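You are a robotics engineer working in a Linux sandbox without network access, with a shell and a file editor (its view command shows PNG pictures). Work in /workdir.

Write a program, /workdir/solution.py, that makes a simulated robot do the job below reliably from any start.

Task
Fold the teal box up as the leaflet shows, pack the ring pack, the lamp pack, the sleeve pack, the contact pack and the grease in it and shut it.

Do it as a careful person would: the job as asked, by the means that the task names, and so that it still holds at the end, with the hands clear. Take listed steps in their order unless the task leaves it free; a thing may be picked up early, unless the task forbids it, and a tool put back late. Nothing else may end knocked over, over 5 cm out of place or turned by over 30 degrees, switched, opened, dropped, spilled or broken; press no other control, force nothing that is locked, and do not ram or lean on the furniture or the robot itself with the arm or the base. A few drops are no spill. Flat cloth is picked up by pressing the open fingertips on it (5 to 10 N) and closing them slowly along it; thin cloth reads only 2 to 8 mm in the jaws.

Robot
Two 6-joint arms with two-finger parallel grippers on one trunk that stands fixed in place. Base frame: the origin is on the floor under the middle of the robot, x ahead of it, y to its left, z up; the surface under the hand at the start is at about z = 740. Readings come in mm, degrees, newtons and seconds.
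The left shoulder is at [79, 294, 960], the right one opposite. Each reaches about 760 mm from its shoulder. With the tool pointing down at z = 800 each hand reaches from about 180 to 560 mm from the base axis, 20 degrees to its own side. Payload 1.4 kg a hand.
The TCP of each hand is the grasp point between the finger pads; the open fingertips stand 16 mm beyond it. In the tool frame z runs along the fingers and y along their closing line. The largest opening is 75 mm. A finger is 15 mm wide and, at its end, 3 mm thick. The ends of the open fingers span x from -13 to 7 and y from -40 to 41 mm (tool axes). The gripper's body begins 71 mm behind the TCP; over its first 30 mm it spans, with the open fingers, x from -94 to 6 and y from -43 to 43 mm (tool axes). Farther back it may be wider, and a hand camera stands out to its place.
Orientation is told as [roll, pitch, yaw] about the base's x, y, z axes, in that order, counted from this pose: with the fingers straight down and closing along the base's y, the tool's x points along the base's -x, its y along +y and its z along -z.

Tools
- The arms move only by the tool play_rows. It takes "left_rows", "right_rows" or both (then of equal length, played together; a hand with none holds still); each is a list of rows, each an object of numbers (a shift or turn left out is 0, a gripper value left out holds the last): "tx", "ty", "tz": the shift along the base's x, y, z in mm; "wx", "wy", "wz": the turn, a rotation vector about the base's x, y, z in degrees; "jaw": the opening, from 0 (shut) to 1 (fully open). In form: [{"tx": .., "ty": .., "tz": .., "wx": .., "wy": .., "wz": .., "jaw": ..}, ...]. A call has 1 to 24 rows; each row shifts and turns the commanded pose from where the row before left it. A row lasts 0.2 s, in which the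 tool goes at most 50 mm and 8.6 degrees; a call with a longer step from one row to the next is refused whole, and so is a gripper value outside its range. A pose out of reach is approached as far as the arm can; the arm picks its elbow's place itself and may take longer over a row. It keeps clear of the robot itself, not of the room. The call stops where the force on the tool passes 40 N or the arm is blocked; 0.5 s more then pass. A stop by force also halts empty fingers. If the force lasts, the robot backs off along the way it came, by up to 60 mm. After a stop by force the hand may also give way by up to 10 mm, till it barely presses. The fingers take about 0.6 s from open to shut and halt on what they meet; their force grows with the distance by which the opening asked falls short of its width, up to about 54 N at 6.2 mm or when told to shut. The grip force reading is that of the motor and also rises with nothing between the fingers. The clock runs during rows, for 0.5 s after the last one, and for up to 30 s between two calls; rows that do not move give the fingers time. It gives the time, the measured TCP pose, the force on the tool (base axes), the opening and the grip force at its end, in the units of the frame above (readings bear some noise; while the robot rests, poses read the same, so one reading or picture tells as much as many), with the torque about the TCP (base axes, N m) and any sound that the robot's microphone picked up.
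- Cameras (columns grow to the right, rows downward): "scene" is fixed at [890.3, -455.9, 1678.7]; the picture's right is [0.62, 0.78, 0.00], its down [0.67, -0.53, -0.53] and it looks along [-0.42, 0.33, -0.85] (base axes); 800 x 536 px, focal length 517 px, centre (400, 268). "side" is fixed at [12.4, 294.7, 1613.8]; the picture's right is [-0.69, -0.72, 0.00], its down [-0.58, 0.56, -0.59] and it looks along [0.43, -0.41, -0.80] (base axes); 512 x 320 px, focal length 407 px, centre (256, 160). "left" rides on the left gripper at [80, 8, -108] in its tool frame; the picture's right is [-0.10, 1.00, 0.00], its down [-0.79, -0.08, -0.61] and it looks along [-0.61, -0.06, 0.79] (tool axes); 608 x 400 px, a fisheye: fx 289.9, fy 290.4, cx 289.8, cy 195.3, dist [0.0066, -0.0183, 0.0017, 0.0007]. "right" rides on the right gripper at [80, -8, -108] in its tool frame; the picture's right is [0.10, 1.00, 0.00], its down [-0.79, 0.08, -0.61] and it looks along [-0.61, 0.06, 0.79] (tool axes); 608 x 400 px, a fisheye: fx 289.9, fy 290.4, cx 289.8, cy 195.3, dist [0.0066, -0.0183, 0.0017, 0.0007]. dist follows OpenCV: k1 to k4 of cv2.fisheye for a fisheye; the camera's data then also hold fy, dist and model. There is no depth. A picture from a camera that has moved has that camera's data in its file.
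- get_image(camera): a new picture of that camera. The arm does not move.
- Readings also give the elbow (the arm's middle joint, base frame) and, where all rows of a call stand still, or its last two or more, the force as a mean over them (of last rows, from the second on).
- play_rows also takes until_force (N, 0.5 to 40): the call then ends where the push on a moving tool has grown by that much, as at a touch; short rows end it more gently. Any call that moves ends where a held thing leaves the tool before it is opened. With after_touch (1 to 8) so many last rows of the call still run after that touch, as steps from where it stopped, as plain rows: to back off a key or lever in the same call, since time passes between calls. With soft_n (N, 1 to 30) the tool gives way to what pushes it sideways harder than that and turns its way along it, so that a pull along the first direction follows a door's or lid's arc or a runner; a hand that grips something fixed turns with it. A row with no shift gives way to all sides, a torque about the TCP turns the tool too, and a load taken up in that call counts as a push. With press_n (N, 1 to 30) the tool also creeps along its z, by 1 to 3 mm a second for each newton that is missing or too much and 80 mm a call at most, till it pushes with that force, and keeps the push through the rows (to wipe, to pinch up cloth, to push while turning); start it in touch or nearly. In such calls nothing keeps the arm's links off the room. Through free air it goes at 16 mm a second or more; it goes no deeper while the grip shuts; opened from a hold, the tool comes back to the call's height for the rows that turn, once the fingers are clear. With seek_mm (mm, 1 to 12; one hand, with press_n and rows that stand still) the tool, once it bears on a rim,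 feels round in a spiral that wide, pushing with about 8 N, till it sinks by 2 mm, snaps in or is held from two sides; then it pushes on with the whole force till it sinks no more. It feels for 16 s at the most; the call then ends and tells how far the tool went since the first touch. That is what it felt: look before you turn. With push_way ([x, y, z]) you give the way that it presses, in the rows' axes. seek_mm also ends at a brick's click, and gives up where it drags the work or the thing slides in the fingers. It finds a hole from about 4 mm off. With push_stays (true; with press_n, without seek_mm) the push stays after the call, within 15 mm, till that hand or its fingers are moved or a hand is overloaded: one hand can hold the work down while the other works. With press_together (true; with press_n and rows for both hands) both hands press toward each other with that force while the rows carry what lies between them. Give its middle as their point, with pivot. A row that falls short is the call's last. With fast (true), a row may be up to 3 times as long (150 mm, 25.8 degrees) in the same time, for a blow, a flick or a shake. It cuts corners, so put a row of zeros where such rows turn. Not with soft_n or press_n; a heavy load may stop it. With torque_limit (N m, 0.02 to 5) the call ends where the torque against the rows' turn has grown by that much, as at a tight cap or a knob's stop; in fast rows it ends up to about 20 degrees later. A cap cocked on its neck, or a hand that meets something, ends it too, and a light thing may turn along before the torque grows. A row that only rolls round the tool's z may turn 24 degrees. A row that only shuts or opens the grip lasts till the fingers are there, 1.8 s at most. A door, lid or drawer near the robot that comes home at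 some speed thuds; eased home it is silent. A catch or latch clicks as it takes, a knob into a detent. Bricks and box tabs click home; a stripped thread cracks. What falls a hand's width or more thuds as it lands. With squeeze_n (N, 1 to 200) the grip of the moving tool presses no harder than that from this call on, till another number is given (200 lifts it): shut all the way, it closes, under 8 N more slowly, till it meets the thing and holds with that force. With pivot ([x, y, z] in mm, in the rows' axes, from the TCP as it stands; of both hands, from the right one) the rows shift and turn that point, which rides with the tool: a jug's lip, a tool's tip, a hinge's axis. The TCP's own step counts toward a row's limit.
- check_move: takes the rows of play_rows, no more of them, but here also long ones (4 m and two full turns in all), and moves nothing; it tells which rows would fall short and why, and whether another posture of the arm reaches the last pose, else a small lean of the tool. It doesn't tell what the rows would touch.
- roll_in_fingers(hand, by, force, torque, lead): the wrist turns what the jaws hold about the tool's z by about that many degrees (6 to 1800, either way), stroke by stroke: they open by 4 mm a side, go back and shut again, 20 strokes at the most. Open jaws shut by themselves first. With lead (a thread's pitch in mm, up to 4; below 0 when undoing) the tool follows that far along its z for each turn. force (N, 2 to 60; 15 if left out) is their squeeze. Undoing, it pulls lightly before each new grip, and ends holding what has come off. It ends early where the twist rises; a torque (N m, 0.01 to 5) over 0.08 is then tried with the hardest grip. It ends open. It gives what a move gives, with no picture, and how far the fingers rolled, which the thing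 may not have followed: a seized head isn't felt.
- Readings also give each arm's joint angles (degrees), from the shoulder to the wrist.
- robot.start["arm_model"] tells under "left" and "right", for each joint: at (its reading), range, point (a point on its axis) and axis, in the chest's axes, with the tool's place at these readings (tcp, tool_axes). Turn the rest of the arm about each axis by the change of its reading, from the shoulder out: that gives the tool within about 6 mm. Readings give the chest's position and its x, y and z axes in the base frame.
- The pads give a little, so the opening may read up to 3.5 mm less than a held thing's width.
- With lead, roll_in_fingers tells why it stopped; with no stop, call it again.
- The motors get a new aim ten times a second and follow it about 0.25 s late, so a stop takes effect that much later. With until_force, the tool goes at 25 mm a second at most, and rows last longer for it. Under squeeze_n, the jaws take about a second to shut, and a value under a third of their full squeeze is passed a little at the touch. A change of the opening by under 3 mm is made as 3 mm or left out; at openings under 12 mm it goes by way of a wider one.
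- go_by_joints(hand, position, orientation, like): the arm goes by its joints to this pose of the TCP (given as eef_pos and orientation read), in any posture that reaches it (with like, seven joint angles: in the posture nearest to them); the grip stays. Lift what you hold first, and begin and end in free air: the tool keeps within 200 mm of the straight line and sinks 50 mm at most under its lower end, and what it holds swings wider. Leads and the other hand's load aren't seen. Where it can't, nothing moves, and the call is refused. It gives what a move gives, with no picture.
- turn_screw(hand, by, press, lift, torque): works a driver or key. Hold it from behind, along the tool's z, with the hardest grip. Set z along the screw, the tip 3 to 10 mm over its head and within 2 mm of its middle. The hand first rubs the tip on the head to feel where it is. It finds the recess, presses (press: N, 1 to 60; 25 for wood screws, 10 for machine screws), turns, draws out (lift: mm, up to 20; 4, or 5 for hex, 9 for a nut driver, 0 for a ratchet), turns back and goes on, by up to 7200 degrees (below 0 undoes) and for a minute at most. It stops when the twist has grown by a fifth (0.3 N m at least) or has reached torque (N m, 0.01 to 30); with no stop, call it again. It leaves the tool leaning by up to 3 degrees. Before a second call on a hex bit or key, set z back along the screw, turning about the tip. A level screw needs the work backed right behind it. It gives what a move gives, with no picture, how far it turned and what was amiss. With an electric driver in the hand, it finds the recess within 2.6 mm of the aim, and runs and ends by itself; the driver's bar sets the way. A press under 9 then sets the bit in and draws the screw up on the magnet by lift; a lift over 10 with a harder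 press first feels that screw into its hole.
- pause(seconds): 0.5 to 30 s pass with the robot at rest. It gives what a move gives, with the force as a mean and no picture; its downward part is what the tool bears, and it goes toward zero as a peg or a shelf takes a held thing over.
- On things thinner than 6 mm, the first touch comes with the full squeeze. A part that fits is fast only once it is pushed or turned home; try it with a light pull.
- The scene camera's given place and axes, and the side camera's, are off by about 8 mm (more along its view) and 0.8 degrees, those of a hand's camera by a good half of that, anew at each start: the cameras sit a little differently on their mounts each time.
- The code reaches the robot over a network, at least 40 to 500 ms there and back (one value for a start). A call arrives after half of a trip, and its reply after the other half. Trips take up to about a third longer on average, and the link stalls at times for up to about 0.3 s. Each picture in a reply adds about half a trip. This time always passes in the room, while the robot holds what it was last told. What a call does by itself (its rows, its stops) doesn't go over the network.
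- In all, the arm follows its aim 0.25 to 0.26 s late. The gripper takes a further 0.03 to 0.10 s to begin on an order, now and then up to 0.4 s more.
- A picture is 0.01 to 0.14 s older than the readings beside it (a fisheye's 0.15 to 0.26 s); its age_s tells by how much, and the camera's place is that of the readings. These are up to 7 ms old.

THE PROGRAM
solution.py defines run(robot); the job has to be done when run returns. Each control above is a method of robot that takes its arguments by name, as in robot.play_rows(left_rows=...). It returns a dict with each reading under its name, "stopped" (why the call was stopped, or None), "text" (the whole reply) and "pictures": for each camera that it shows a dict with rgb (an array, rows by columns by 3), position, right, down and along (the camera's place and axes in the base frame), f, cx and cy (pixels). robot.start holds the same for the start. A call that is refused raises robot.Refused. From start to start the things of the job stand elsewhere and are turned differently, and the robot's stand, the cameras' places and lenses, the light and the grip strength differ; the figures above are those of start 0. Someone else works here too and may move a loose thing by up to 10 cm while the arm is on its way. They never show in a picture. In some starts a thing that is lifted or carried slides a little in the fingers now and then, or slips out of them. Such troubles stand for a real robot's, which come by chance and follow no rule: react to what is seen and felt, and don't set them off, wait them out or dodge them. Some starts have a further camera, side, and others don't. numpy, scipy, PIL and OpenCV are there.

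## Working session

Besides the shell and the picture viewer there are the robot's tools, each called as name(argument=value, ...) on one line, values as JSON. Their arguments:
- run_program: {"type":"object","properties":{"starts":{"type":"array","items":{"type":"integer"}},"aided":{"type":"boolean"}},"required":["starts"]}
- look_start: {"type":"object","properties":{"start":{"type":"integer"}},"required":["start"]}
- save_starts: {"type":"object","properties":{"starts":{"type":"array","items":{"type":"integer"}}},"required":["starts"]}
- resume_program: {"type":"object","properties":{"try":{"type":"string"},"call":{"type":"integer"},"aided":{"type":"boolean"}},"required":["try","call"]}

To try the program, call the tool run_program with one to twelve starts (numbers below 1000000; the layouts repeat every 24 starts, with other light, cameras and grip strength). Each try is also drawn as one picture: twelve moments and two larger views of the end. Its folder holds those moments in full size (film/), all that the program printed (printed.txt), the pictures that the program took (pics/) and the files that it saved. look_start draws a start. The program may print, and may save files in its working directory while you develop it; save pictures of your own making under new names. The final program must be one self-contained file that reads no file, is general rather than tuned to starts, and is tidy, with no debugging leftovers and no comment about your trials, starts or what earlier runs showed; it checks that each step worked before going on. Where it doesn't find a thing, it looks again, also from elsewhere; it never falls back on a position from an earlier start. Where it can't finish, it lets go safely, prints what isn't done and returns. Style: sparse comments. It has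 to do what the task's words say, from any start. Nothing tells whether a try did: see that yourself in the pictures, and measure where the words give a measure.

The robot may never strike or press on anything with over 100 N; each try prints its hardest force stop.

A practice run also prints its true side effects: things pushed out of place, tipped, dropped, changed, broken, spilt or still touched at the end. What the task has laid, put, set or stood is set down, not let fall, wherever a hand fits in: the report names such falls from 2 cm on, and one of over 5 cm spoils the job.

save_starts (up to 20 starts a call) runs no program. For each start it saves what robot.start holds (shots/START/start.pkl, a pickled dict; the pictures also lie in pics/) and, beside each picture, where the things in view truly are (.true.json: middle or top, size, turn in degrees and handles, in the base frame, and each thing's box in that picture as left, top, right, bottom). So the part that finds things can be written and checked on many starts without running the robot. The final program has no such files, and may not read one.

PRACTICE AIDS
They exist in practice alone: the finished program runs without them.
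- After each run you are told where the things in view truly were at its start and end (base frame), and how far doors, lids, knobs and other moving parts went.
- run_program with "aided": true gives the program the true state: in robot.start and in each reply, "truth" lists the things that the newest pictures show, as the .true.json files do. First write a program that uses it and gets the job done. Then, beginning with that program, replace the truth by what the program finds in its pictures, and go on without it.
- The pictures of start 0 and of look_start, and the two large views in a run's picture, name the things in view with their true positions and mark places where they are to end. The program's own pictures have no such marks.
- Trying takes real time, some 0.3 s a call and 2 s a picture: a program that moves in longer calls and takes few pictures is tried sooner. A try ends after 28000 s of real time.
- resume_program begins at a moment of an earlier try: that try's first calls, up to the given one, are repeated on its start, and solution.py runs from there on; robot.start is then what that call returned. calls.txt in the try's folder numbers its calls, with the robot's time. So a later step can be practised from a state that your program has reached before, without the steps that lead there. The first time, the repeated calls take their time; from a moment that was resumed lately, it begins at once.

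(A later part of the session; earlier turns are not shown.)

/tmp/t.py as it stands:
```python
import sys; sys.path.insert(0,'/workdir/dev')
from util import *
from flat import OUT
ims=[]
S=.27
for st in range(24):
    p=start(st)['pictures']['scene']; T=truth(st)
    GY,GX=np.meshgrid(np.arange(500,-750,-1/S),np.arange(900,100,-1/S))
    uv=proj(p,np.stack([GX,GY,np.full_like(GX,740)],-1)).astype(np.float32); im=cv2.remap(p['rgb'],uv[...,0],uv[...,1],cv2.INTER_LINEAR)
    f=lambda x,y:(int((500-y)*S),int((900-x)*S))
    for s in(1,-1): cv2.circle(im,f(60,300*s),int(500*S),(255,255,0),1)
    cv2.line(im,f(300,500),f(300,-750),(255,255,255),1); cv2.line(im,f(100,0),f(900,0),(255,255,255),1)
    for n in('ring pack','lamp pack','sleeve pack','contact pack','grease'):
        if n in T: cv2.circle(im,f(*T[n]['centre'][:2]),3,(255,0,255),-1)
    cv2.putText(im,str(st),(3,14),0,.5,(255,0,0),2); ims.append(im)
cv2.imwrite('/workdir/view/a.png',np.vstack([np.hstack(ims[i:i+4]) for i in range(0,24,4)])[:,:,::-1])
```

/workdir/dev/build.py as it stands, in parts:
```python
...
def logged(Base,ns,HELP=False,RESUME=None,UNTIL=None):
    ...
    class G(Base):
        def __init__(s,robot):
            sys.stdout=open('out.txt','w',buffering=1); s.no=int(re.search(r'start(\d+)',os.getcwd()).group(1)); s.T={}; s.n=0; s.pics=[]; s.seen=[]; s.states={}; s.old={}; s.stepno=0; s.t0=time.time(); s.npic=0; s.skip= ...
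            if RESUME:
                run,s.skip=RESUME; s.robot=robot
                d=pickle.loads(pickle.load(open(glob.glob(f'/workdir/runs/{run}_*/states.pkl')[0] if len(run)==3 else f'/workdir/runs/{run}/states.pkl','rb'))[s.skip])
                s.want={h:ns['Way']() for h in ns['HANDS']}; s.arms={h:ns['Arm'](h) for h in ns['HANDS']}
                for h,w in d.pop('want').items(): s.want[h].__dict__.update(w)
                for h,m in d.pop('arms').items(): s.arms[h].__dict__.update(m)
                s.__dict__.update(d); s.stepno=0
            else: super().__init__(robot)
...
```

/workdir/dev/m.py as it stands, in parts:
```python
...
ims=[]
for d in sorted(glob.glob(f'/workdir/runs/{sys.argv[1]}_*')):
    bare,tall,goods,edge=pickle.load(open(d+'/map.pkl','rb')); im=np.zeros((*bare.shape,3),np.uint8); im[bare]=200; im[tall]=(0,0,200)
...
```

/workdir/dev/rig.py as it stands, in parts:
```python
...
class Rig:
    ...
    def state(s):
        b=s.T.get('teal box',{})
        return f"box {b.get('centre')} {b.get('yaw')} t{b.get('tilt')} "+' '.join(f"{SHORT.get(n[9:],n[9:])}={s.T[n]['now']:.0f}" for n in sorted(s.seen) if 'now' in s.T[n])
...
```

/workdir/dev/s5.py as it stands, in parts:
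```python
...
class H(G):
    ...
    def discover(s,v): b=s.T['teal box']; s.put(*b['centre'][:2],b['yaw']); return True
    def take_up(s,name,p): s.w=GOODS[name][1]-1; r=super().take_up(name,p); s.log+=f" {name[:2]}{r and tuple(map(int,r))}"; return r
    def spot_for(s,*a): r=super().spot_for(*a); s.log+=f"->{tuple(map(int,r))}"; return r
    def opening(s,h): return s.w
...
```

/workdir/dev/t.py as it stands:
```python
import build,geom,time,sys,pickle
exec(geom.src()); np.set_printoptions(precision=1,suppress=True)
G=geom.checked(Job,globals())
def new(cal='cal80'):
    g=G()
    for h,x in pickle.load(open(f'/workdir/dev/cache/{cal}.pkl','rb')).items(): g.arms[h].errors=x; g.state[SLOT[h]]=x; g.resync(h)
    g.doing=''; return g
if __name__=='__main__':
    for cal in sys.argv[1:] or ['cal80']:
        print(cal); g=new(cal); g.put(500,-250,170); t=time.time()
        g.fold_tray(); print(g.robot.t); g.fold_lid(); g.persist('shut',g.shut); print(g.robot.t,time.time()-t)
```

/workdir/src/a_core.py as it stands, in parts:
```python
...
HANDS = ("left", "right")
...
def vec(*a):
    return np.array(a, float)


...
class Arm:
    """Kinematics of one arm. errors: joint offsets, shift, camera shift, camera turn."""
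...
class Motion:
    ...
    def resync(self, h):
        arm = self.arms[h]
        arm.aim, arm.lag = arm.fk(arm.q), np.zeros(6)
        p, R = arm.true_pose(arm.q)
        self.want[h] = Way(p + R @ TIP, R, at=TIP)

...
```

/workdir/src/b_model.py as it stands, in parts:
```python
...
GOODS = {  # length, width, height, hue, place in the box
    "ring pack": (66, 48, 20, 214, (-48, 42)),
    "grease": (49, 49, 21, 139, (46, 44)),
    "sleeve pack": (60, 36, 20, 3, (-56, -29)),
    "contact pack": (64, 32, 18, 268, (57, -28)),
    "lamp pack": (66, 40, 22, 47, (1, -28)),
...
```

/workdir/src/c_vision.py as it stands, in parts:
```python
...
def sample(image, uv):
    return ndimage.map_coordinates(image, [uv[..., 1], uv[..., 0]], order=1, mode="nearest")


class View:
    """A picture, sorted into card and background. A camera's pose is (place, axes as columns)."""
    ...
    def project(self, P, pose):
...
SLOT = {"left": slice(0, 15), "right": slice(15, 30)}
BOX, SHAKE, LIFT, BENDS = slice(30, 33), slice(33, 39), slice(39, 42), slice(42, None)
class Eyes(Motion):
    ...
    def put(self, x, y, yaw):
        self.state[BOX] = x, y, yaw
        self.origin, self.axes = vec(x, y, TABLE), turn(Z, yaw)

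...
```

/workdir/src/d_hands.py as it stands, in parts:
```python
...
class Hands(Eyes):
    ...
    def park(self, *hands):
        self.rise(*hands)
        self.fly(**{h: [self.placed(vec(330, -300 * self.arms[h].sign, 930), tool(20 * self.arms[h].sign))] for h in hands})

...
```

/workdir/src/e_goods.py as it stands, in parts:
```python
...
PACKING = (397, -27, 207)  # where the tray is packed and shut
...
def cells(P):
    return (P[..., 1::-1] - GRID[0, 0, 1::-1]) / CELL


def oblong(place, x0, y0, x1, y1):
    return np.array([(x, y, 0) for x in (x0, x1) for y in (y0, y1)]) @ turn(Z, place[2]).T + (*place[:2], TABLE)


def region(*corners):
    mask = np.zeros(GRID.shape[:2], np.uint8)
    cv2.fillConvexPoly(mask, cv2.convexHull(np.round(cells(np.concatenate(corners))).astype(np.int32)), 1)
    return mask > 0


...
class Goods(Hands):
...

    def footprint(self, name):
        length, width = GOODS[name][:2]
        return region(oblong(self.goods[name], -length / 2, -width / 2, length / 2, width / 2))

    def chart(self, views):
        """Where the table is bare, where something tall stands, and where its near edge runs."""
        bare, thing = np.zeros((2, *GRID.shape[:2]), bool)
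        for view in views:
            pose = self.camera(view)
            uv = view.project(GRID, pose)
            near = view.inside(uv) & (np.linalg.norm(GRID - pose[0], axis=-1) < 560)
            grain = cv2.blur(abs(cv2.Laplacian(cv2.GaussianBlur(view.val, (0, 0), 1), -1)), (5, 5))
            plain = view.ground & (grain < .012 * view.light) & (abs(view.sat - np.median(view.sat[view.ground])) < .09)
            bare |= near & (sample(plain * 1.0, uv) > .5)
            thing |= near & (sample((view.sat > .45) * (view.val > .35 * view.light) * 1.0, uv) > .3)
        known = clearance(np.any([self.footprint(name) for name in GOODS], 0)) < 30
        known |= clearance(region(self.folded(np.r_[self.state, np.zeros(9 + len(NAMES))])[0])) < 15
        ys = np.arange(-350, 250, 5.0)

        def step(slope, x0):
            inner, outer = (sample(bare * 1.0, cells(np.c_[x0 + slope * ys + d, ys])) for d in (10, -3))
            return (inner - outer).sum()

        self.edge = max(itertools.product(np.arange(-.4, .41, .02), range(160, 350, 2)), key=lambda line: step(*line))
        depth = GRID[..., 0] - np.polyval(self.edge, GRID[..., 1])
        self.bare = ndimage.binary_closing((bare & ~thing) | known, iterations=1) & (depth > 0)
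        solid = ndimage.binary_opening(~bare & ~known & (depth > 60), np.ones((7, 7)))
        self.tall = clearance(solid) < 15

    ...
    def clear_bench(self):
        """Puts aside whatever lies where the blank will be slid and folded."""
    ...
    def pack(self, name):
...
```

View /workdir/view/a.png

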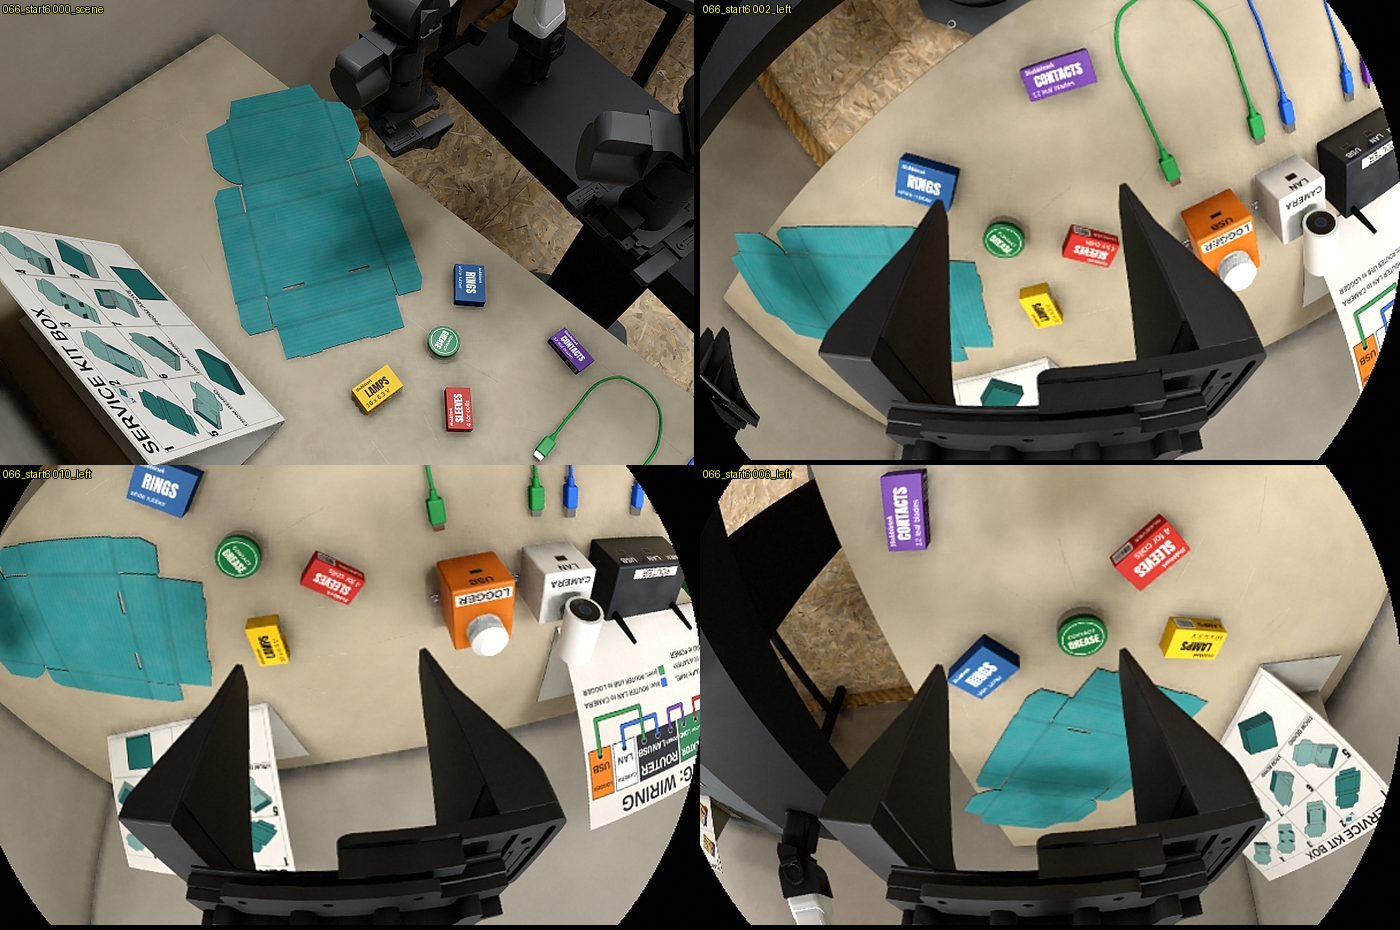

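```bash
cd /workdir; cat dev/geom.py; python3 - <<'E'
import re
p='/workdir/src/e_goods.py'; s=open(p).read()
s=s.replace("""            thing |= near & (sample((view.sat > .45) * (view.val > .35 * view.light) * 1.0, uv) > .3)
""","""            vivid = cv2.dilate(((view.sat > .45) & (view.val > .35 * view.light) & ~view.teal).astype(np.uint8), None)
            for name in GOODS:
                foot = self.corners(name, 8)
                hull = cv2.convexHull(view.project(np.r_[foot, foot + Z * 26], pose).astype(np.int32))
                cv2.fillConvexPoly(vivid, hull, 0)
            thing |= near & (sample(vivid * 1.0, uv) > .3)
""")
s=s.replace("""        self.bare = ndimage.binary_closing((bare & ~thing) | known, iterations=1) & (depth > 0)
""","""        self.bare = ndimage.binary_closing(bare | known) & ~ndimage.binary_opening(thing, np.ones((1, 1))) & (depth > 0)
""").replace("~ndimage.binary_opening(thing, np.ones((1, 1)))","~thing")
s=s.replace("""    def footprint(self, name):
        length, width = GOODS[name][:2]
        return region(oblong(self.goods[name], -length / 2, -width / 2, length / 2, width / 2))
""","""    def corners(self, name, margin=0):
        x, y = vec(*GOODS[name][:2]) / 2 + margin
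        return oblong(self.goods[name], -x, -y, x, y)

    def footprint(self, name):
        return region(self.corners(name))
""")
open(p,'w').write(s)
E
cat > dev/s6.py <<'E'
# offline: re-chart from a run's survey pictures, plan parking, draw
from t import *; import glob
def load_view(d):
    k=dict(d['pic'],rgb=cv2.imdecode(d['png'],1)); a=None
    if d['hand']: a=Arm(d['hand']); a.q=d['q']
    return View(k,d['hand'],a)
class H(G):
    def find(s,name,views,*a,**k): return True
    def view(s,h): return None
    def take_up(s,name,p): s.w=GOODS[name][1]-1; r=super().take_up(name,p); s.log+=f" {name[:2]}{r and tuple(map(int,r))}"; return r
    def spot_for(s,*a): r=super().spot_for(*a); s.log+=f"->{tuple(map(int,r))}"; s.taken=a[1]; return r
    def opening(s,h): return s.w
if __name__=='__main__':
  ims=[]
  for d in sorted(glob.glob(f'/workdir/runs/{sys.argv[1]}_*')):
    st=pickle.loads(pickle.load(open(d+'/states.pkl','rb'))[1]); P=[p for p in pickle.load(open(d+'/pics.pkl','rb')) if p['hand'] and p['n']<=st['n']]
    V=[load_view(p) for p in P][-10:]
    g=H(); g.doing=''; g.log=''; g.w=2; g.lim=(1,14,-99); g.state=st['state'].copy(); g.put(*g.state[BOX]); g.goods=st['goods']; g.packed=set(); g.taken=None
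    for h in HANDS: g.arms[h].errors=g.state[SLOT[h]]; g.resync(h)
    g.chart(V); was={n:g.corners(n) for n in GOODS}
    try:
        g.clear_bench(); now={n:g.corners(n) for n in GOODS}; g.put(*PACKING); g.angles['front']=90; g.log+='\n   '; g.park('right')
        for n in GOODS: g.pack(n)
    except Trouble as x: print(x)
    print(d[-7:],g.log)
    im=np.zeros((*g.bare.shape,3),np.uint8); im[g.bare]=200; im[g.tall]=(0,0,200)
    if g.taken is not None: im[g.taken&g.bare]=(200,200,120)
    im=cv2.resize(im,None,fx=3,fy=3,interpolation=0)
    for n in GOODS:
        for C,c in ((was,(255,0,0)),(now,(0,150,0))): cv2.polylines(im,[cv2.convexHull((cells(C[n])*3+1).astype(np.int32))],True,c,2)
    im=np.ascontiguousarray(im[::-1,::-1][:,:480]); cv2.putText(im,d[-7:],(5,20),0,.6,(0,255,255)); ims.append(im)
  while len(ims)%3: ims.append(ims[0]*0)
  cv2.imwrite('/workdir/view/a.png',np.vstack([np.hstack(ims[i:i+3]) for i in range(0,len(ims),3)]))
E
cd dev; time python3 s6.py 066
```

```text
"""offline clearance check: fake robot + point models"""
import numpy as np, build
from scipy.spatial import cKDTree
ns={}; exec(build.source('a'),ns); Arm=ns['Arm']; turn=ns['turn']; X,Y,Z=np.eye(3); from flat import OUT
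from scipy.spatial.transform import Rotation as Rot
def boxpts(lo,hi,d=10):
    g=np.stack(np.meshgrid(*[np.linspace(a,b,max(2,int((b-a)/d)+2)) for a,b in zip(lo,hi)]),-1).reshape(-1,3)
    return g[((g==lo)|(g==hi)).any(1)]
def cyl(a,b,r,d=12):
    u=(b-a)/np.linalg.norm(b-a); v=np.cross(u,[.3,.5,.81]); v/=np.linalg.norm(v); w=np.cross(u,v); t=np.linspace(0,2*np.pi,int(6.3*r/d)+3)
    ring=np.outer(np.cos(t),v)+np.outer(np.sin(t),w)
    return np.concatenate([c+ring*r for c in np.linspace(a,b,int(np.linalg.norm(b-a)/d)+2)]+[c+ring*r/2 for c in (a,b)])
FIN=np.array([(x,y,z) for z in np.linspace(16,-71,16) for x in np.linspace(-np.interp(-z,(-16,31,44,52),(8,45,62,92)),7,int(3+(16-z)/8)) for y in (0,min(26,(16-z)*.36))])
BODY=np.concatenate([boxpts((-94,-43,-101),(6,43,-71)),cyl(np.array([-44,0,-101.]),np.array([-44,0,-200.]),31),boxpts((60,-26,-130),(102,26,-90)),cyl(np.array([-15,0,-140.]),np.array([80,0,-112.]),8)])
def hand(arm,q,jaw,fingers=True,body=True):
    p,R,P,A=arm.chain(q); o=[]
    if fingers: o+=[(FIN*[1,s,1]+Y*s*(jaw/2+2))@R.T+p for s in(1,-1)]
    if body:
        w=A[4]*-arm.sign; o+=[BODY@R.T+p,cyl(P[4],P[4]+w*95,31),cyl(P[3]-A[3]*35,P[3]+A[3]*35,32),cyl(P[3],P[4]+w*60,25),cyl(P[3],P[2],28,20)]
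    return np.concatenate(o)
PAN={ # parent, hinge point, outward, polygon
'base':(None,None,None,[(-100,-85),(100,-85),(100,85),(-100,85)]),
'F':('base',(0,-86.8),(0,-1),[(-102,-87),(102,-87),(102,-139),(-102,-139)]),'T':('F',(0,-139.7),(0,-1),[(-98,-140),(98,-140),(98,-146),(-98,-146)]),
'I':('T',(0,-146.5),(0,-1),[(-98,-147),(98,-147),(96,-199),(-96,-199)]),'B':('base',(0,86.4),(0,1),[(-102,87),(102,87),(102,139),(-102,139)]),
'Lid':('B',(0,139.2),(0,1),[(-97,140),(97,140),(97,303),(-97,303)]),'Flap':('Lid',(0,303),(0,1),[(-92,303),(92,303),(81,350),(-81,350)])}
for n,s in(('R',1),('L',-1)):
    PAN[n]=('base',(101.5*s,0),(s,0),[(101.5*s,-84),(155*s,-84),(155*s,84),(101.5*s,84)])
    PAN[n+'w']=('Lid',(97.1*s,0),(s,0),[(97*s,146),(122*s,162),(143*s,198),(143*s,281),(97*s,297)])
    for e,t in(('Fe',-1),('Be',1)): PAN[n+e]=(n,(0,83*t),(0,t),[(105*s,83*t),(105*s,143.5*t),(143*s,143.5*t),(153.5*s,123*t),(153.5*s,83*t)])
def fill(poly):
    import cv2; P=np.array(poly,np.float32); g=np.stack(np.meshgrid(np.arange(P[:,0].min(),P[:,0].max(),6),np.arange(P[:,1].min(),P[:,1].max(),6)),-1).reshape(-1,2)
    g=[p for p in g if cv2.pointPolygonTest(P,tuple(map(float,p)),False)>0]+[p for a,b in zip(P,np.roll(P,1,0)) for p in np.linspace(a,b,int(np.linalg.norm(a-b)/4)+2)]
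    return np.c_[np.array(g),np.full(len(g),1.5)]
PTS={n:fill(v[3]) for n,v in PAN.items()}
def panels(ang):
    out={}
    for n in PAN:
        P=PTS[n]; m=n
        while PAN[m][0]:
            par,h,u,_=PAN[m]; h=np.array([*h,1.5]); P=(P-h)@turn(np.cross([*u,0],Z),ang.get(m,0)).T+h; m=par
        out[n]=P
    return out
class Fake:
    def __init__(s):
        s.arms={h:Arm(h) for h in('left','right')}; s.pose={'left':(np.array([330,200,980.]),ns['tool'](0)),'right':(np.array([320,-200,970.]),ns['tool'](0))}; s.jaw={h:75 for h in s.arms}; s.t=0; s.start=s.reply(); s.trace=[]
    def reply(s):
        r=dict(stopped=None,text='',time=s.t)
        for h,(p,R) in s.pose.items(): r.update({h+'_eef_pos':p,h+'_orientation':Rot.from_matrix(R@ns['tool'](0).T).as_euler('xyz',degrees=True),h+'_opening':s.jaw[h],h+'_finger_force':0,h+'_ft_force':np.zeros(3)})
        return r
    def pause(s,seconds): s.t+=seconds; s.trace=[]; return s.reply()
    def play_rows(s,**k):
        s.trace=[]; n=len(k.get('left_rows') or k.get('right_rows')); s.t+=n*.2+.9
        for i in range(n):
            for h in s.arms:
                if h+'_rows' in k:
                    r=k[h+'_rows'][i]; v=np.array([r.get(a,0) for a in('tx','ty','tz','wx','wy','wz')],float); p,R=s.pose[h]
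                    assert np.linalg.norm(v[:3])<=50 and np.linalg.norm(v[3:])<=8.6,v
                    s.pose[h]=p+v[:3],ns['rotvec'](v[3:])@R; s.jaw[h]=r.get('jaw',s.jaw[h]/75)*75
            s.trace.append((dict(s.pose),dict(s.jaw)))
        return s.reply()
def checked(Base,N):
    """prints per step: least ik room, hand-hand gap, gap of hand bodies to the raised panels"""
    import sys
    class G(Base):
        loud=False
        def __init__(s): super().__init__(Fake()); s.worst={}; s.edge=(-.21,275); s.packed=set(); s.crk=0
        def where(s):
            f=sys._getframe(2)
            while f.f_code.co_name in build.SKIP: f=f.f_back
            return f.f_code.co_name,f
        def opening(s,h): return dict(crack=60,roll_front=9).get(s.where()[0],2)
        def view(s,h): return None
        def fit(s,*a,**k): return True
        def press_tabs(s): super().press_tabs(); s.clicks=2
        def call(s,name,**a):
            r=super().call(name,**a); tr=s.robot.trace; hs=[h for h in s.arms if h+'_rows' in a]
            if not tr: return r
            room=gap=bb=999; who=why=''; fn,f=s.where(); ang={build.SH[n]:v for n,v in s.angles.items() if n!='base'}
            P=panels(ang); names=[n for n in P if P[n][:,2].max()>8 and fn not in('bend','shut','raise_back','slip_under_lid','twist')]
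            for pose,jaw in tr[::-2]:
                ik={}
                for h in s.arms:
                    m=s.arms[h]; ik[h]=m.ik(*pose[h])
                    if h in hs and ik[h][1]<room: room=ik[h][1]; why=h[0]+'-'+WHY[int(np.argmin(m.why))]
                C={h:hand(s.arms[h],ik[h][0],jaw[h]) for h in ik}; gap=min(gap,cKDTree(C['left']).query(C['right'][::2],distance_upper_bound=80)[0].min())
                for h in hs:
                    m=s.arms[h]; B=s.local(hand(m,ik[h][0]+m.errors[:6]+m.sag(ik[h][0]),jaw[h],False)+m.shift(m.errors)); t=cKDTree(B)
                    for n,d in [('table',B[:,2].min())]+[(n,t.query(P[n],distance_upper_bound=40)[0].min()) for n in names]:
                        if d<bb: bb,who=d,h[0]+n
            if room<s.lim[0] or gap<s.lim[1] or bb<s.lim[2]: print(f"  {s.doing}/{fn}:{f.f_lineno} "+(f"room {room:.0f}{why} " if room<s.lim[0] else '')+(f"gap {gap:.0f} " if gap<s.lim[1] else '')+(f"body {bb:.0f} {who}" if bb<s.lim[2] else ''))
            return r
        lim=(3,14,6)
    return G
WHY='span j4 j5 j6 j3 cam plate wrist J4 wall'.split()
def src(): return build.source().replace("room = min((510 - span)","self.why = ((510 - span)").replace("        return vec(self.sign * bearing(out)","        room = min(self.why)\n        return vec(self.sign * bearing(out)")
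_start0  gr(14, 60)->(490, 170, -16, 14) co(14, -143)->(265, 105, -78, 14)
    ri(14, -43) gr(14, 80) sl(14, -35) co(14, -78) la(28, 40)
  /take_up:884 gap 1 
  /take_up:885 gap 1 
  /take_up:894 gap 2 
  /take_up:896 gap 1 
  /take_up:897 gap 2 
  /carry_to:907 gap 1 
  /carry_to:909 gap 7 
start17  gr(14, 60)->(500, 145, -19, 14) sl(21, 24)->(580, 130, -18, 21) riNone ri(28, 35)->(350, 165, -24, 28) co(14, -86)->(265, 105, -78, 14) la(14, 32)->(330, 270, -6, 14)
    ri(14, -24) gr(14, 20) sl(21, -18) co(14, -78) la(14, -6)
start20  sl(14, 75)->(435, 185, -17, 14) la(14, -109)->(505, 120, -22, 14) gr(14, 40)->(530, 195, -12, 14)
    riNone riNone riNone ri(14, -52)->(605, 145, -15, 28) ri(28, -15) gr(14, 20) sl(14, -17) co(14, 32) la(14, -22)
  /take_up:884 gap 2 
  /take_up:885 gap 11 
_start6  co(14, -89)->(295, 115, -38, 7) sl(21, 54)->(510, 120, -21, 21) la(42, 3)->(600, 140, 18, 28) gr(14, -40)->(365, 235, -12, 14) ri(14, 51)->(440, 250, -7, 28)
    ri(28, -7) gr(14, 80) sl(14, -21) co(14, -51) la(28, 5)
_start8 
    ri(35, -38) gr(14, 80) sl(14, 45) co(14, -23) la(14, -24)
_start9  sl(7, -1)->(275, 110, -76, 7)
    ri(14, 32) gr(14, 100) sl(14, -76) co(14, -93) la(14, 82)
real	0m20.068s
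user	0m20.064s
sys	0m0.252s
```

View /workdir/view/a.png

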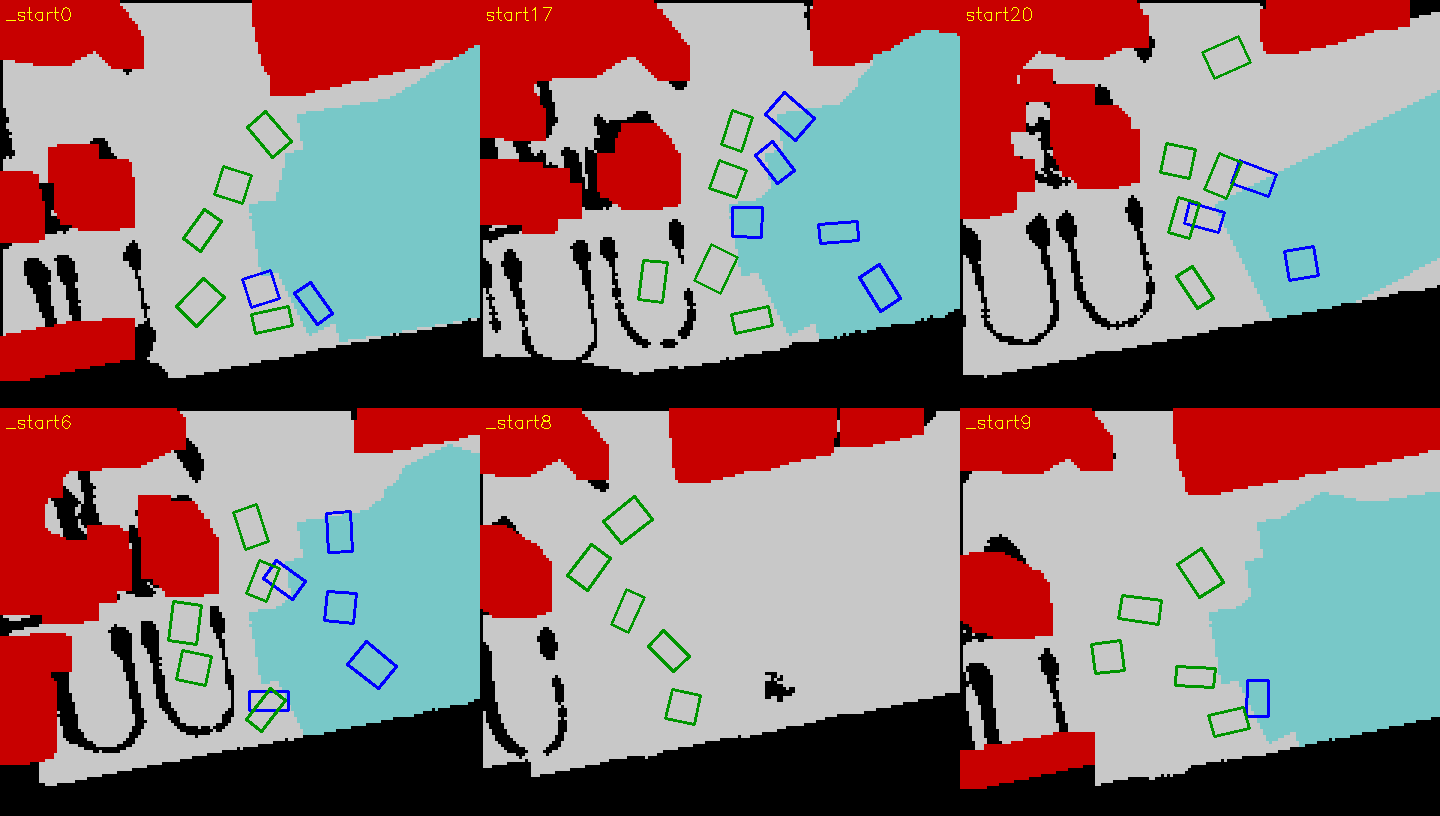

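```bash
cd /workdir; python3 dev/build.py HELP=True
```

```text
(no output)
```

run_program(starts=[8,32,9,0,17,20], aided=true)

```text
start 8: the program ran to its end; ended at 244 s after 130 calls; force stops 0; side effects: none; picture: runs/067_start8/film.png
truly, at the start (base frame, mm): teal box middle [505.0, 21.0, 741.0], turned 161.0 degrees; ring pack middle [612.0, 309.0, 750.0], turned -54.0 degrees; teal box inside top [505.0, 19.0, 743.0], turned 161.0 degrees; lamp pack middle [536.0, 373.0, 751.0], turned -38.0 degrees; sleeve pack middle [393.0, 244.0, 750.0], turned -137.0 degrees; contact pack middle [462.0, 310.0, 749.0], turned 155.0 degrees; grease middle [301.0, 219.0, 750.0], turned -89.0 degrees; teal box right back ear middle [347.0, -43.0, 741.0], turned to 0.0 degrees (shut 90.0, open 0.0); teal box right side middle [384.0, 63.0, 741.0], turned to 0.0 degrees (shut 90.0, open 0.0); teal box right lid wing middle [320.0, -152.0, 741.0], turned to 0.0 degrees (shut 90.0, open 0.0); teal box right front ear middle [422.0, 169.0, 741.0], turned to -0.0 degrees (shut 90.0, open 0.0); teal box back wall middle [468.0, -86.0, 741.0], turned to -0.0 degrees (shut 90.0, open 0.0); green patch lead middle [287.0, 473.0, 743.0]; green patch plug middle [405.0, 439.0, 745.0], turned -78.0 degrees; teal box lid middle [432.0, -188.0, 741.0], turned to 0.0 degrees (shut 90.0, open 0.0); teal box front wall middle [543.0, 128.0, 741.0], turned to -0.0 degrees (shut 90.0, open 0.0)
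truly, at the end (base frame, mm): teal box middle [437.0, -162.0, 742.0], turned -162.0 degrees; ring pack middle [612.0, 309.0, 750.0], turned -54.0 degrees; teal box inside top [437.0, -163.0, 743.0], turned -162.0 degrees; lamp pack middle [536.0, 373.0, 751.0], turned -38.0 degrees; sleeve pack middle [393.0, 244.0, 750.0], turned -137.0 degrees; contact pack middle [462.0, 310.0, 749.0], turned 155.0 degrees; grease middle [301.0, 219.0, 750.0], turned -89.0 degrees; green patch lead middle [287.0, 473.0, 743.0]; teal box right back ear middle [371.0, -302.0, 768.0], turned to -3.1 degrees (shut 90.0, open 0.0); green patch plug middle [405.0, 439.0, 745.0], turned -78.0 degrees; teal box right side middle [337.0, -195.0, 768.0], turned to 81.8 degrees (shut 90.0, open 0.0); teal box right lid wing middle [396.0, -412.0, 747.0], turned to 0.1 degrees (shut 90.0, open 0.0); teal box back wall middle [472.0, -269.0, 742.0], turned to -0.2 degrees (shut 90.0, open 0.0); green patch plug middle [382.0, 551.0, 745.0], turned -78.0 degrees; teal box right front ear middle [300.0, -89.0, 768.0], turned to -2.7 degrees (shut 90.0, open 0.0); teal box lid middle [506.0, -372.0, 747.0], turned to 4.1 degrees (shut 90.0, open 0.0)
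truly, parts that move: teal box right back ear turns from 90 (shut) to 0 (open) degrees: 0 at the start, -16.7 to 1.3 on the way, -3.1 at the end; teal box right side turns from 90 (shut) to 0 (open) degrees: 0 at the start, -0.1 to 144 on the way, 81.8 at the end; teal box right lid wing turns from 90 (shut) to 0 (open) degrees: 0 at the start, 0 to 0.1 on the way, 0.1 at the end; teal box right front ear turns from 90 (shut) to 0 (open) degrees: -0 at the start, -18.2 to 52.8 on the way, -2.7 at the end; teal box back wall turns from 90 (shut) to 0 (open) degrees: -0 at the start, -2.5 to 2.8 on the way, -0.2 at the end; teal box lid turns from 90 (shut) to 0 (open) degrees: 0 at the start, 0 to 20.1 on the way, 4.1 at the end; teal box front wall turns from 90 (shut) to 0 (open) degrees: -0 at the start, -3.6 to 0.8 on the way, -0 at the end; teal box lid flap turns from 90 (shut) to 0 (open) degrees: 0 at the start, 0 to 0 on the way, 0 at the end

start 32: the program ran to its end; ended at 251 s after 139 calls; force stops 0; side effects: none; picture: runs/067_start32/film.png
truly, at the start (base frame, mm): teal box middle [505.0, 21.0, 741.0], turned 161.0 degrees; ring pack middle [612.0, 309.0, 750.0], turned -54.0 degrees; teal box inside top [505.0, 19.0, 743.0], turned 161.0 degrees; lamp pack middle [536.0, 373.0, 751.0], turned -38.0 degrees; sleeve pack middle [393.0, 244.0, 750.0], turned -137.0 degrees; contact pack middle [462.0, 310.0, 749.0], turned 155.0 degrees; grease middle [301.0, 219.0, 750.0], turned -89.0 degrees; teal box right back ear middle [347.0, -43.0, 741.0], turned to 0.0 degrees (shut 90.0, open 0.0); teal box right side middle [384.0, 63.0, 741.0], turned to 0.0 degrees (shut 90.0, open 0.0); teal box right lid wing middle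 [320.0, -152.0, 741.0], turned to 0.0 degrees (shut 90.0, open 0.0); teal box back wall middle [468.0, -86.0, 741.0], turned to -0.0 degrees (shut 90.0, open 0.0); teal box right front ear middle [422.0, 169.0, 741.0], turned to -0.0 degrees (shut 90.0, open 0.0); teal box lid middle [432.0, -188.0, 741.0], turned to 0.0 degrees (shut 90.0, open 0.0); green patch lead middle [287.0, 473.0, 743.0]; green patch plug middle [405.0, 439.0, 745.0], turned -78.0 degrees; teal box front wall middle [543.0, 128.0, 741.0], turned to -0.0 degrees (shut 90.0, open 0.0)
truly, at the end (base frame, mm): teal box middle [473.0, -157.0, 742.0], turned -154.0 degrees; ring pack middle [612.0, 309.0, 750.0], turned -54.0 degrees; teal box inside top [474.0, -158.0, 743.0], turned -154.0 degrees; lamp pack middle [536.0, 373.0, 751.0], turned -38.0 degrees; sleeve pack middle [393.0, 244.0, 750.0], turned -137.0 degrees; contact pack middle [462.0, 310.0, 749.0], turned 155.0 degrees; grease middle [301.0, 219.0, 750.0], turned -89.0 degrees; green patch lead middle [287.0, 473.0, 743.0]; teal box right back ear middle [418.0, -309.0, 764.0], turned to 1.2 degrees (shut 90.0, open 0.0); teal box right side middle [368.0, -208.0, 764.0], turned to 55.4 degrees (shut 90.0, open 0.0); green patch plug middle [405.0, 439.0, 745.0], turned -78.0 degrees; teal box right front ear middle [325.0, -106.0, 768.0], turned to 16.0 degrees (shut 90.0, open 0.0); green patch plug middle [382.0, 551.0, 745.0], turned -78.0 degrees; teal box right lid wing middle [466.0, -410.0, 747.0], turned to 0.1 degrees (shut 90.0, open 0.0); teal box back wall middle [523.0, -259.0, 742.0], turned to -0.4 degrees (shut 90.0, open 0.0); blue patch plug middle [374.0, 596.0, 746.0], turned -78.0 degrees
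truly, parts that move: teal box right back ear turns from 90 (shut) to 0 (open) degrees: 0 at the start, -0.8 to 1.3 on the way, 1.2 at the end; teal box right side turns from 90 (shut) to 0 (open) degrees: 0 at the start, -0.2 to 102.7 on the way, 55.4 at the end; teal box right lid wing turns from 90 (shut) to 0 (open) degrees: 0 at the start, 0 to 0.1 on the way, 0.1 at the end; teal box back wall turns from 90 (shut) to 0 (open) degrees: -0 at the start, -2.4 to 3.1 on the way, -0.4 at the end; teal box right front ear turns from 90 (shut) to 0 (open) degrees: -0 at the start, -0 to 60.7 on the way, 16 at the end; teal box lid turns from 90 (shut) to 0 (open) degrees: 0 at the start, 0 to 19.9 on the way, 3 at the end; teal box front wall turns from 90 (shut) to 0 (open) degrees: -0 at the start, -2.4 to 0.8 on the way, 0.1 at the end; teal box lid flap turns from 90 (shut) to 0 (open) degrees: 0 at the start, 0 to 0 on the way, 0 at the end

start 9: the program ran to its end; ended at 224 s after 128 calls; force stops 0; side effects: none; picture: runs/067_start9/film.png
truly, at the start (base frame, mm): teal box middle [460.0, -162.0, 741.0], turned 168.0 degrees; ring pack middle [521.0, 155.0, 750.0], turned 33.0 degrees; teal box inside top [459.0, -164.0, 743.0], turned 168.0 degrees; lamp pack middle [466.0, 255.0, 751.0], turned -99.0 degrees; sleeve pack middle [315.0, 63.0, 750.0], turned -1.0 degrees; contact pack middle [351.0, 165.0, 749.0], turned -94.0 degrees; grease middle [385.0, 310.0, 750.0], turned 112.0 degrees; green patch plug middle [369.0, 404.0, 745.0], turned -78.0 degrees; teal box right side middle [334.0, -136.0, 741.0], turned to 0.0 degrees (shut 90.0, open 0.0); teal box right front ear middle [357.0, -26.0, 741.0], turned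 to -0.0 degrees (shut 90.0, open 0.0); green patch lead middle [252.0, 438.0, 743.0]; teal box right back ear middle [312.0, -246.0, 741.0], turned to 0.0 degrees (shut 90.0, open 0.0); teal box front wall middle [483.0, -51.0, 741.0], turned to -0.0 degrees (shut 90.0, open 0.0); teal box wall top middle [489.0, -22.0, 741.0], turned to -0.0 degrees (shut 90.0, open 0.0); teal box inner wall middle [495.0, 7.0, 741.0], turned to -0.0 degrees (shut 90.0, open 0.0); green patch plug middle [346.0, 516.0, 745.0], turned -78.0 degrees
truly, at the end (base frame, mm): teal box middle [489.0, -135.0, 742.0], turned -149.0 degrees; ring pack middle [521.0, 155.0, 750.0], turned 33.0 degrees; teal box inside top [490.0, -136.0, 743.0], turned -149.0 degrees; lamp pack middle [466.0, 255.0, 751.0], turned -99.0 degrees; sleeve pack middle [274.0, 114.0, 750.0], turned -77.0 degrees; contact pack middle [351.0, 165.0, 749.0], turned -94.0 degrees; grease middle [385.0, 310.0, 750.0], turned 112.0 degrees; green patch lead middle [252.0, 438.0, 743.0]; green patch plug middle [369.0, 404.0, 745.0], turned -78.0 degrees; teal box right side middle [389.0, -196.0, 763.0], turned to 53.9 degrees (shut 90.0, open 0.0); teal box right back ear middle [449.0, -292.0, 763.0], turned to 1.2 degrees (shut 90.0, open 0.0); green patch plug middle [346.0, 516.0, 745.0], turned -78.0 degrees; teal box right front ear middle [336.0, -98.0, 767.0], turned to 14.6 degrees (shut 90.0, open 0.0); blue patch plug middle [339.0, 561.0, 746.0], turned -78.0 degrees; teal box right lid wing middle [506.0, -388.0, 748.0], turned to 0.1 degrees (shut 90.0, open 0.0); blue patch lead middle [220.0, 595.0, 743.0]
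truly, parts that move: teal box right side turns from 90 (shut) to 0 (open) degrees: 0 at the start, 0 to 100.6 on the way, 53.9 at the end; teal box right front ear turns from 90 (shut) to 0 (open) degrees: -0 at the start, -0 to 54.6 on the way, 14.6 at the end; teal box right back ear turns from 90 (shut) to 0 (open) degrees: 0 at the start, -0.8 to 1.4 on the way, 1.2 at the end; teal box front wall turns from 90 (shut) to 0 (open) degrees: -0 at the start, -1.2 to 0.8 on the way, 0.1 at the end; teal box wall top turns from 90 (shut) to 0 (open) degrees: -0 at the start, -0.1 to 1.3 on the way, -0 at the end; teal box inner wall turns from 90 (shut) to 0 (open) degrees: -0 at the start, -0 to 1.3 on the way, 0 at the end; teal box right lid wing turns from 90 (shut) to 0 (open) degrees: 0 at the start, 0 to 0.1 on the way, 0.1 at the end; teal box back wall turns from 90 (shut) to 0 (open) degrees: -0 at the start, -2.7 to 2.9 on the way, -0.2 at the end

start 0: the program ran to its end; ended at 595 s after 279 calls; force stops 0; side effects: kitbox on the floor; picture: runs/067_start0/film.png
truly, at the start (base frame, mm): teal box middle [464.0, -137.0, 741.0], turned -149.0 degrees; ring pack middle [296.0, 226.0, 750.0], turned 136.0 degrees; teal box inside top [465.0, -139.0, 743.0], turned -149.0 degrees; lamp pack middle [571.0, 108.0, 751.0], turned -140.0 degrees; sleeve pack middle [414.0, 221.0, 750.0], turned -38.0 degrees; contact pack middle [291.0, 35.0, 749.0], turned 37.0 degrees; grease middle [317.0, 124.0, 750.0], turned 35.0 degrees; teal box right front ear middle [297.0, -107.0, 741.0], turned to -0.0 degrees (shut 90.0, open 0.0); teal box right side middle [355.0, -204.0, 741.0], turned to 0.0 degrees (shut 90.0, open 0.0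); teal box front wall middle [406.0, -40.0, 741.0], turned to -0.0 degrees (shut 90.0, open 0.0); teal box wall top middle [391.0, -15.0, 741.0], turned to -0.0 degrees (shut 90.0, open 0.0); teal box inner wall middle [376.0, 10.0, 741.0], turned to -0.0 degrees (shut 90.0, open 0.0); green patch plug middle [369.0, 333.0, 745.0], turned -78.0 degrees; green patch lead middle [252.0, 367.0, 743.0]; teal box right back ear middle [413.0, -300.0, 741.0], turned to 0.0 degrees (shut 90.0, open 0.0); teal box left front ear middle [516.0, 25.0, 741.0], turned to -0.0 degrees (shut 90.0, open 0.0)
truly, at the end (base frame, mm): teal box middle [302.0, -88.0, 29.0], turned 149.0 degrees; ring pack middle [296.0, 226.0, 750.0], turned 136.0 degrees; lamp pack middle [571.0, 108.0, 751.0], turned -140.0 degrees; sleeve pack middle [414.0, 221.0, 750.0], turned -38.0 degrees; contact pack middle [266.0, 110.0, 749.0], turned 101.0 degrees; grease middle [490.0, 169.0, 751.0], turned -43.0 degrees; green patch plug middle [369.0, 333.0, 745.0], turned -78.0 degrees; green patch lead middle [252.0, 367.0, 743.0]; green patch plug middle [346.0, 445.0, 745.0], turned -78.0 degrees; blue patch plug middle [339.0, 490.0, 746.0], turned -78.0 degrees; blue patch lead middle [220.0, 524.0, 743.0]; blue patch plug middle [316.0, 602.0, 746.0], turned -78.0 degrees; purple patch plug middle [305.0, 647.0, 746.0], turned -78.0 degrees
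truly, parts that move: teal box right front ear turns from 90 (shut) to 0 (open) degrees: -0 at the start, -25.8 to 29.3 on the way, -3.6 at the end; teal box right side turns from 90 (shut) to 0 (open) degrees: 0 at the start, -0.1 to 147.4 on the way, 89.1 at the end; teal box front wall turns from 90 (shut) to 0 (open) degrees: -0 at the start, -5.8 to 0.9 on the way, -0.3 at the end; teal box wall top turns from 90 (shut) to 0 (open) degrees: -0 at the start, -1.2 to 2.7 on the way, -0.2 at the end; teal box inner wall turns from 90 (shut) to 0 (open) degrees: -0 at the start, -0.8 to 1.7 on the way, -0.2 at the end; teal box right back ear turns from 90 (shut) to 0 (open) degrees: 0 at the start, -25.4 to 1.4 on the way, -9 at the end; teal box left front ear turns from 90 (shut) to 0 (open) degrees: -0 at the start, -1.4 to 52.5 on the way, 7 at the end; teal box back wall turns from 90 (shut) to 0 (open) degrees: -0 at the start, -6.5 to 2.8 on the way, -1.7 at the end

start 17: the program ran to its end; ended at 516 s after 279 calls; force stops 2, the hardest at 40 N; side effects: none; picture: runs/067_start17/film.png
truly, at the start (base frame, mm): teal box middle [562.0, -289.0, 741.0], turned 170.0 degrees; ring pack middle [604.0, 41.0, 750.0], turned 50.0 degrees; teal box inside top [561.0, -291.0, 743.0], turned 170.0 degrees; lamp pack middle [318.0, -111.0, 751.0], turned -146.0 degrees; sleeve pack middle [528.0, 67.0, 750.0], turned -143.0 degrees; contact pack middle [410.0, -40.0, 749.0], turned -86.0 degrees; grease middle [426.0, 112.0, 750.0], turned 102.0 degrees; teal box right side middle [435.0, -267.0, 741.0], turned to 0.0 degrees (shut 90.0, open 0.0); blue patch lead middle [255.0, 418.0, 743.0]; teal box right front ear middle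 [454.0, -157.0, 741.0], turned to -0.0 degrees (shut 90.0, open 0.0); blue patch plug middle [351.0, 496.0, 746.0], turned -78.0 degrees; blue patch plug middle [374.0, 384.0, 746.0], turned -78.0 degrees; purple patch plug middle [341.0, 541.0, 746.0], turned -78.0 degrees; green patch plug middle [382.0, 339.0, 745.0], turned -78.0 degrees; teal box right back ear middle [417.0, -378.0, 741.0], turned to 0.0 degrees (shut 90.0, open 0.0); green patch lead middle [287.0, 261.0, 743.0]
truly, at the end (base frame, mm): teal box middle [456.0, -143.0, 742.0], turned -156.0 degrees; ring pack middle [371.0, 163.0, 750.0], turned -15.0 degrees; teal box inside top [456.0, -144.0, 743.0], turned -156.0 degrees; lamp pack middle [330.0, 268.0, 751.0], turned 174.0 degrees; sleeve pack middle [583.0, 128.0, 750.0], turned 165.0 degrees; contact pack middle [286.0, 114.0, 749.0], turned -74.0 degrees; grease middle [502.0, 143.0, 751.0], turned 23.0 degrees; blue patch lead middle [255.0, 418.0, 743.0]; green patch lead middle [287.0, 261.0, 743.0]; blue patch plug middle [374.0, 384.0, 746.0], turned -78.0 degrees; green patch plug middle [382.0, 339.0, 745.0], turned -78.0 degrees; teal box right back ear middle [395.0, -292.0, 764.0], turned to 1.2 degrees (shut 90.0, open 0.0); blue patch plug middle [351.0, 496.0, 746.0], turned -78.0 degrees; teal box right side middle [349.0, -190.0, 764.0], turned to 56.1 degrees (shut 90.0, open 0.0); green patch plug middle [405.0, 227.0, 745.0], turned -78.0 degrees; purple patch plug middle [341.0, 541.0, 746.0], turned -78.0 degrees
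truly, parts that move: teal box right side turns from 90 (shut) to 0 (open) degrees: 0 at the start, 0 to 102.9 on the way, 56.1 at the end; teal box right front ear turns from 90 (shut) to 0 (open) degrees: -0 at the start, -0 to 53.2 on the way, 14.3 at the end; teal box right back ear turns from 90 (shut) to 0 (open) degrees: 0 at the start, -0.9 to 1.2 on the way, 1.2 at the end; teal box right lid wing turns from 90 (shut) to 0 (open) degrees: 0 at the start, 0 to 0.1 on the way, 0.1 at the end; teal box back wall turns from 90 (shut) to 0 (open) degrees: -0 at the start, -2.3 to 3.1 on the way, -0.4 at the end; teal box lid turns from 90 (shut) to 0 (open) degrees: 0 at the start, 0 to 19.4 on the way, 2.5 at the end; teal box lid flap turns from 90 (shut) to 0 (open) degrees: 0 at the start, 0 to 0 on the way, 0 at the end; teal box left back ear turns from 90 (shut) to 0 (open) degrees: 0 at the start, 0 to 1 on the way, 0.6 at the end

start 20: the program ran to its end; ended at 401 s after 231 calls; force stops 0; side effects: none; picture: runs/067_start20/film.png
truly, at the start (base frame, mm): teal box middle [555.0, -210.0, 741.0], turned 158.0 degrees; ring pack middle [700.0, 116.0, 750.0], turned 114.0 degrees; teal box inside top [554.0, -211.0, 743.0], turned 158.0 degrees; lamp pack middle [499.0, 70.0, 751.0], turned -112.0 degrees; sleeve pack middle [434.0, 150.0, 750.0], turned -106.0 degrees; contact pack middle [321.0, 166.0, 749.0], turned -148.0 degrees; grease middle [360.0, -12.0, 750.0], turned 25.0 degrees; teal box right side middle [436.0, -161.0, 741.0], turned to 0.0 degrees (shut 90.0, open 0.0); teal box right back ear middle [394.0, -266.0, 741.0], turned to 0.0 degrees (shut 90.0, open 0.0); teal box right front ear middle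 [479.0, -57.0, 741.0], turned to -0.0 degrees (shut 90.0, open 0.0); blue patch lead middle [290.0, 453.0, 743.0]; teal box back wall middle [512.0, -315.0, 741.0], turned to -0.0 degrees (shut 90.0, open 0.0); teal box right lid wing middle [361.0, -373.0, 741.0], turned to 0.0 degrees (shut 90.0, open 0.0); blue patch plug middle [410.0, 420.0, 746.0], turned -78.0 degrees; blue patch plug middle [387.0, 531.0, 746.0], turned -78.0 degrees; teal box front wall middle [597.0, -105.0, 741.0], turned to -0.0 degrees (shut 90.0, open 0.0)
truly, at the end (base frame, mm): teal box middle [488.0, -136.0, 742.0], turned -149.0 degrees; ring pack middle [700.0, 116.0, 750.0], turned 114.0 degrees; teal box inside top [489.0, -137.0, 743.0], turned -149.0 degrees; lamp pack middle [512.0, 121.0, 751.0], turned -23.0 degrees; sleeve pack middle [416.0, 182.0, 750.0], turned 160.0 degrees; contact pack middle [321.0, 166.0, 749.0], turned -148.0 degrees; grease middle [519.0, 202.0, 751.0], turned -26.0 degrees; green patch lead middle [323.0, 297.0, 743.0]; blue patch lead middle [290.0, 453.0, 743.0]; green patch plug middle [417.0, 374.0, 745.0], turned -78.0 degrees; blue patch plug middle [410.0, 420.0, 746.0], turned -78.0 degrees; teal box right back ear middle [446.0, -291.0, 764.0], turned to 1.2 degrees (shut 90.0, open 0.0); teal box right side middle [388.0, -195.0, 764.0], turned to 56.8 degrees (shut 90.0, open 0.0); green patch plug middle [440.0, 263.0, 745.0], turned -78.0 degrees; blue patch plug middle [387.0, 531.0, 746.0], turned -78.0 degrees; teal box right front ear middle [336.0, -96.0, 768.0], turned to 14.6 degrees (shut 90.0, open 0.0)
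truly, parts that move: teal box right side turns from 90 (shut) to 0 (open) degrees: 0 at the start, -0.1 to 104.9 on the way, 56.8 at the end; teal box right back ear turns from 90 (shut) to 0 (open) degrees: 0 at the start, -0.8 to 1.4 on the way, 1.2 at the end; teal box right front ear turns from 90 (shut) to 0 (open) degrees: -0 at the start, -0 to 54 on the way, 14.6 at the end; teal box back wall turns from 90 (shut) to 0 (open) degrees: -0 at the start, -2.4 to 2.8 on the way, -0.3 at the end; teal box right lid wing turns from 90 (shut) to 0 (open) degrees: 0 at the start, 0 to 0.1 on the way, 0.1 at the end; teal box front wall turns from 90 (shut) to 0 (open) degrees: -0 at the start, -2.5 to 0.8 on the way, 0 at the end; teal box lid turns from 90 (shut) to 0 (open) degrees: 0 at the start, 0 to 20.1 on the way, 3 at the end; teal box lid flap turns from 90 (shut) to 0 (open) degrees: 0 at the start, 0 to 0 on the way, 0 at the end
```

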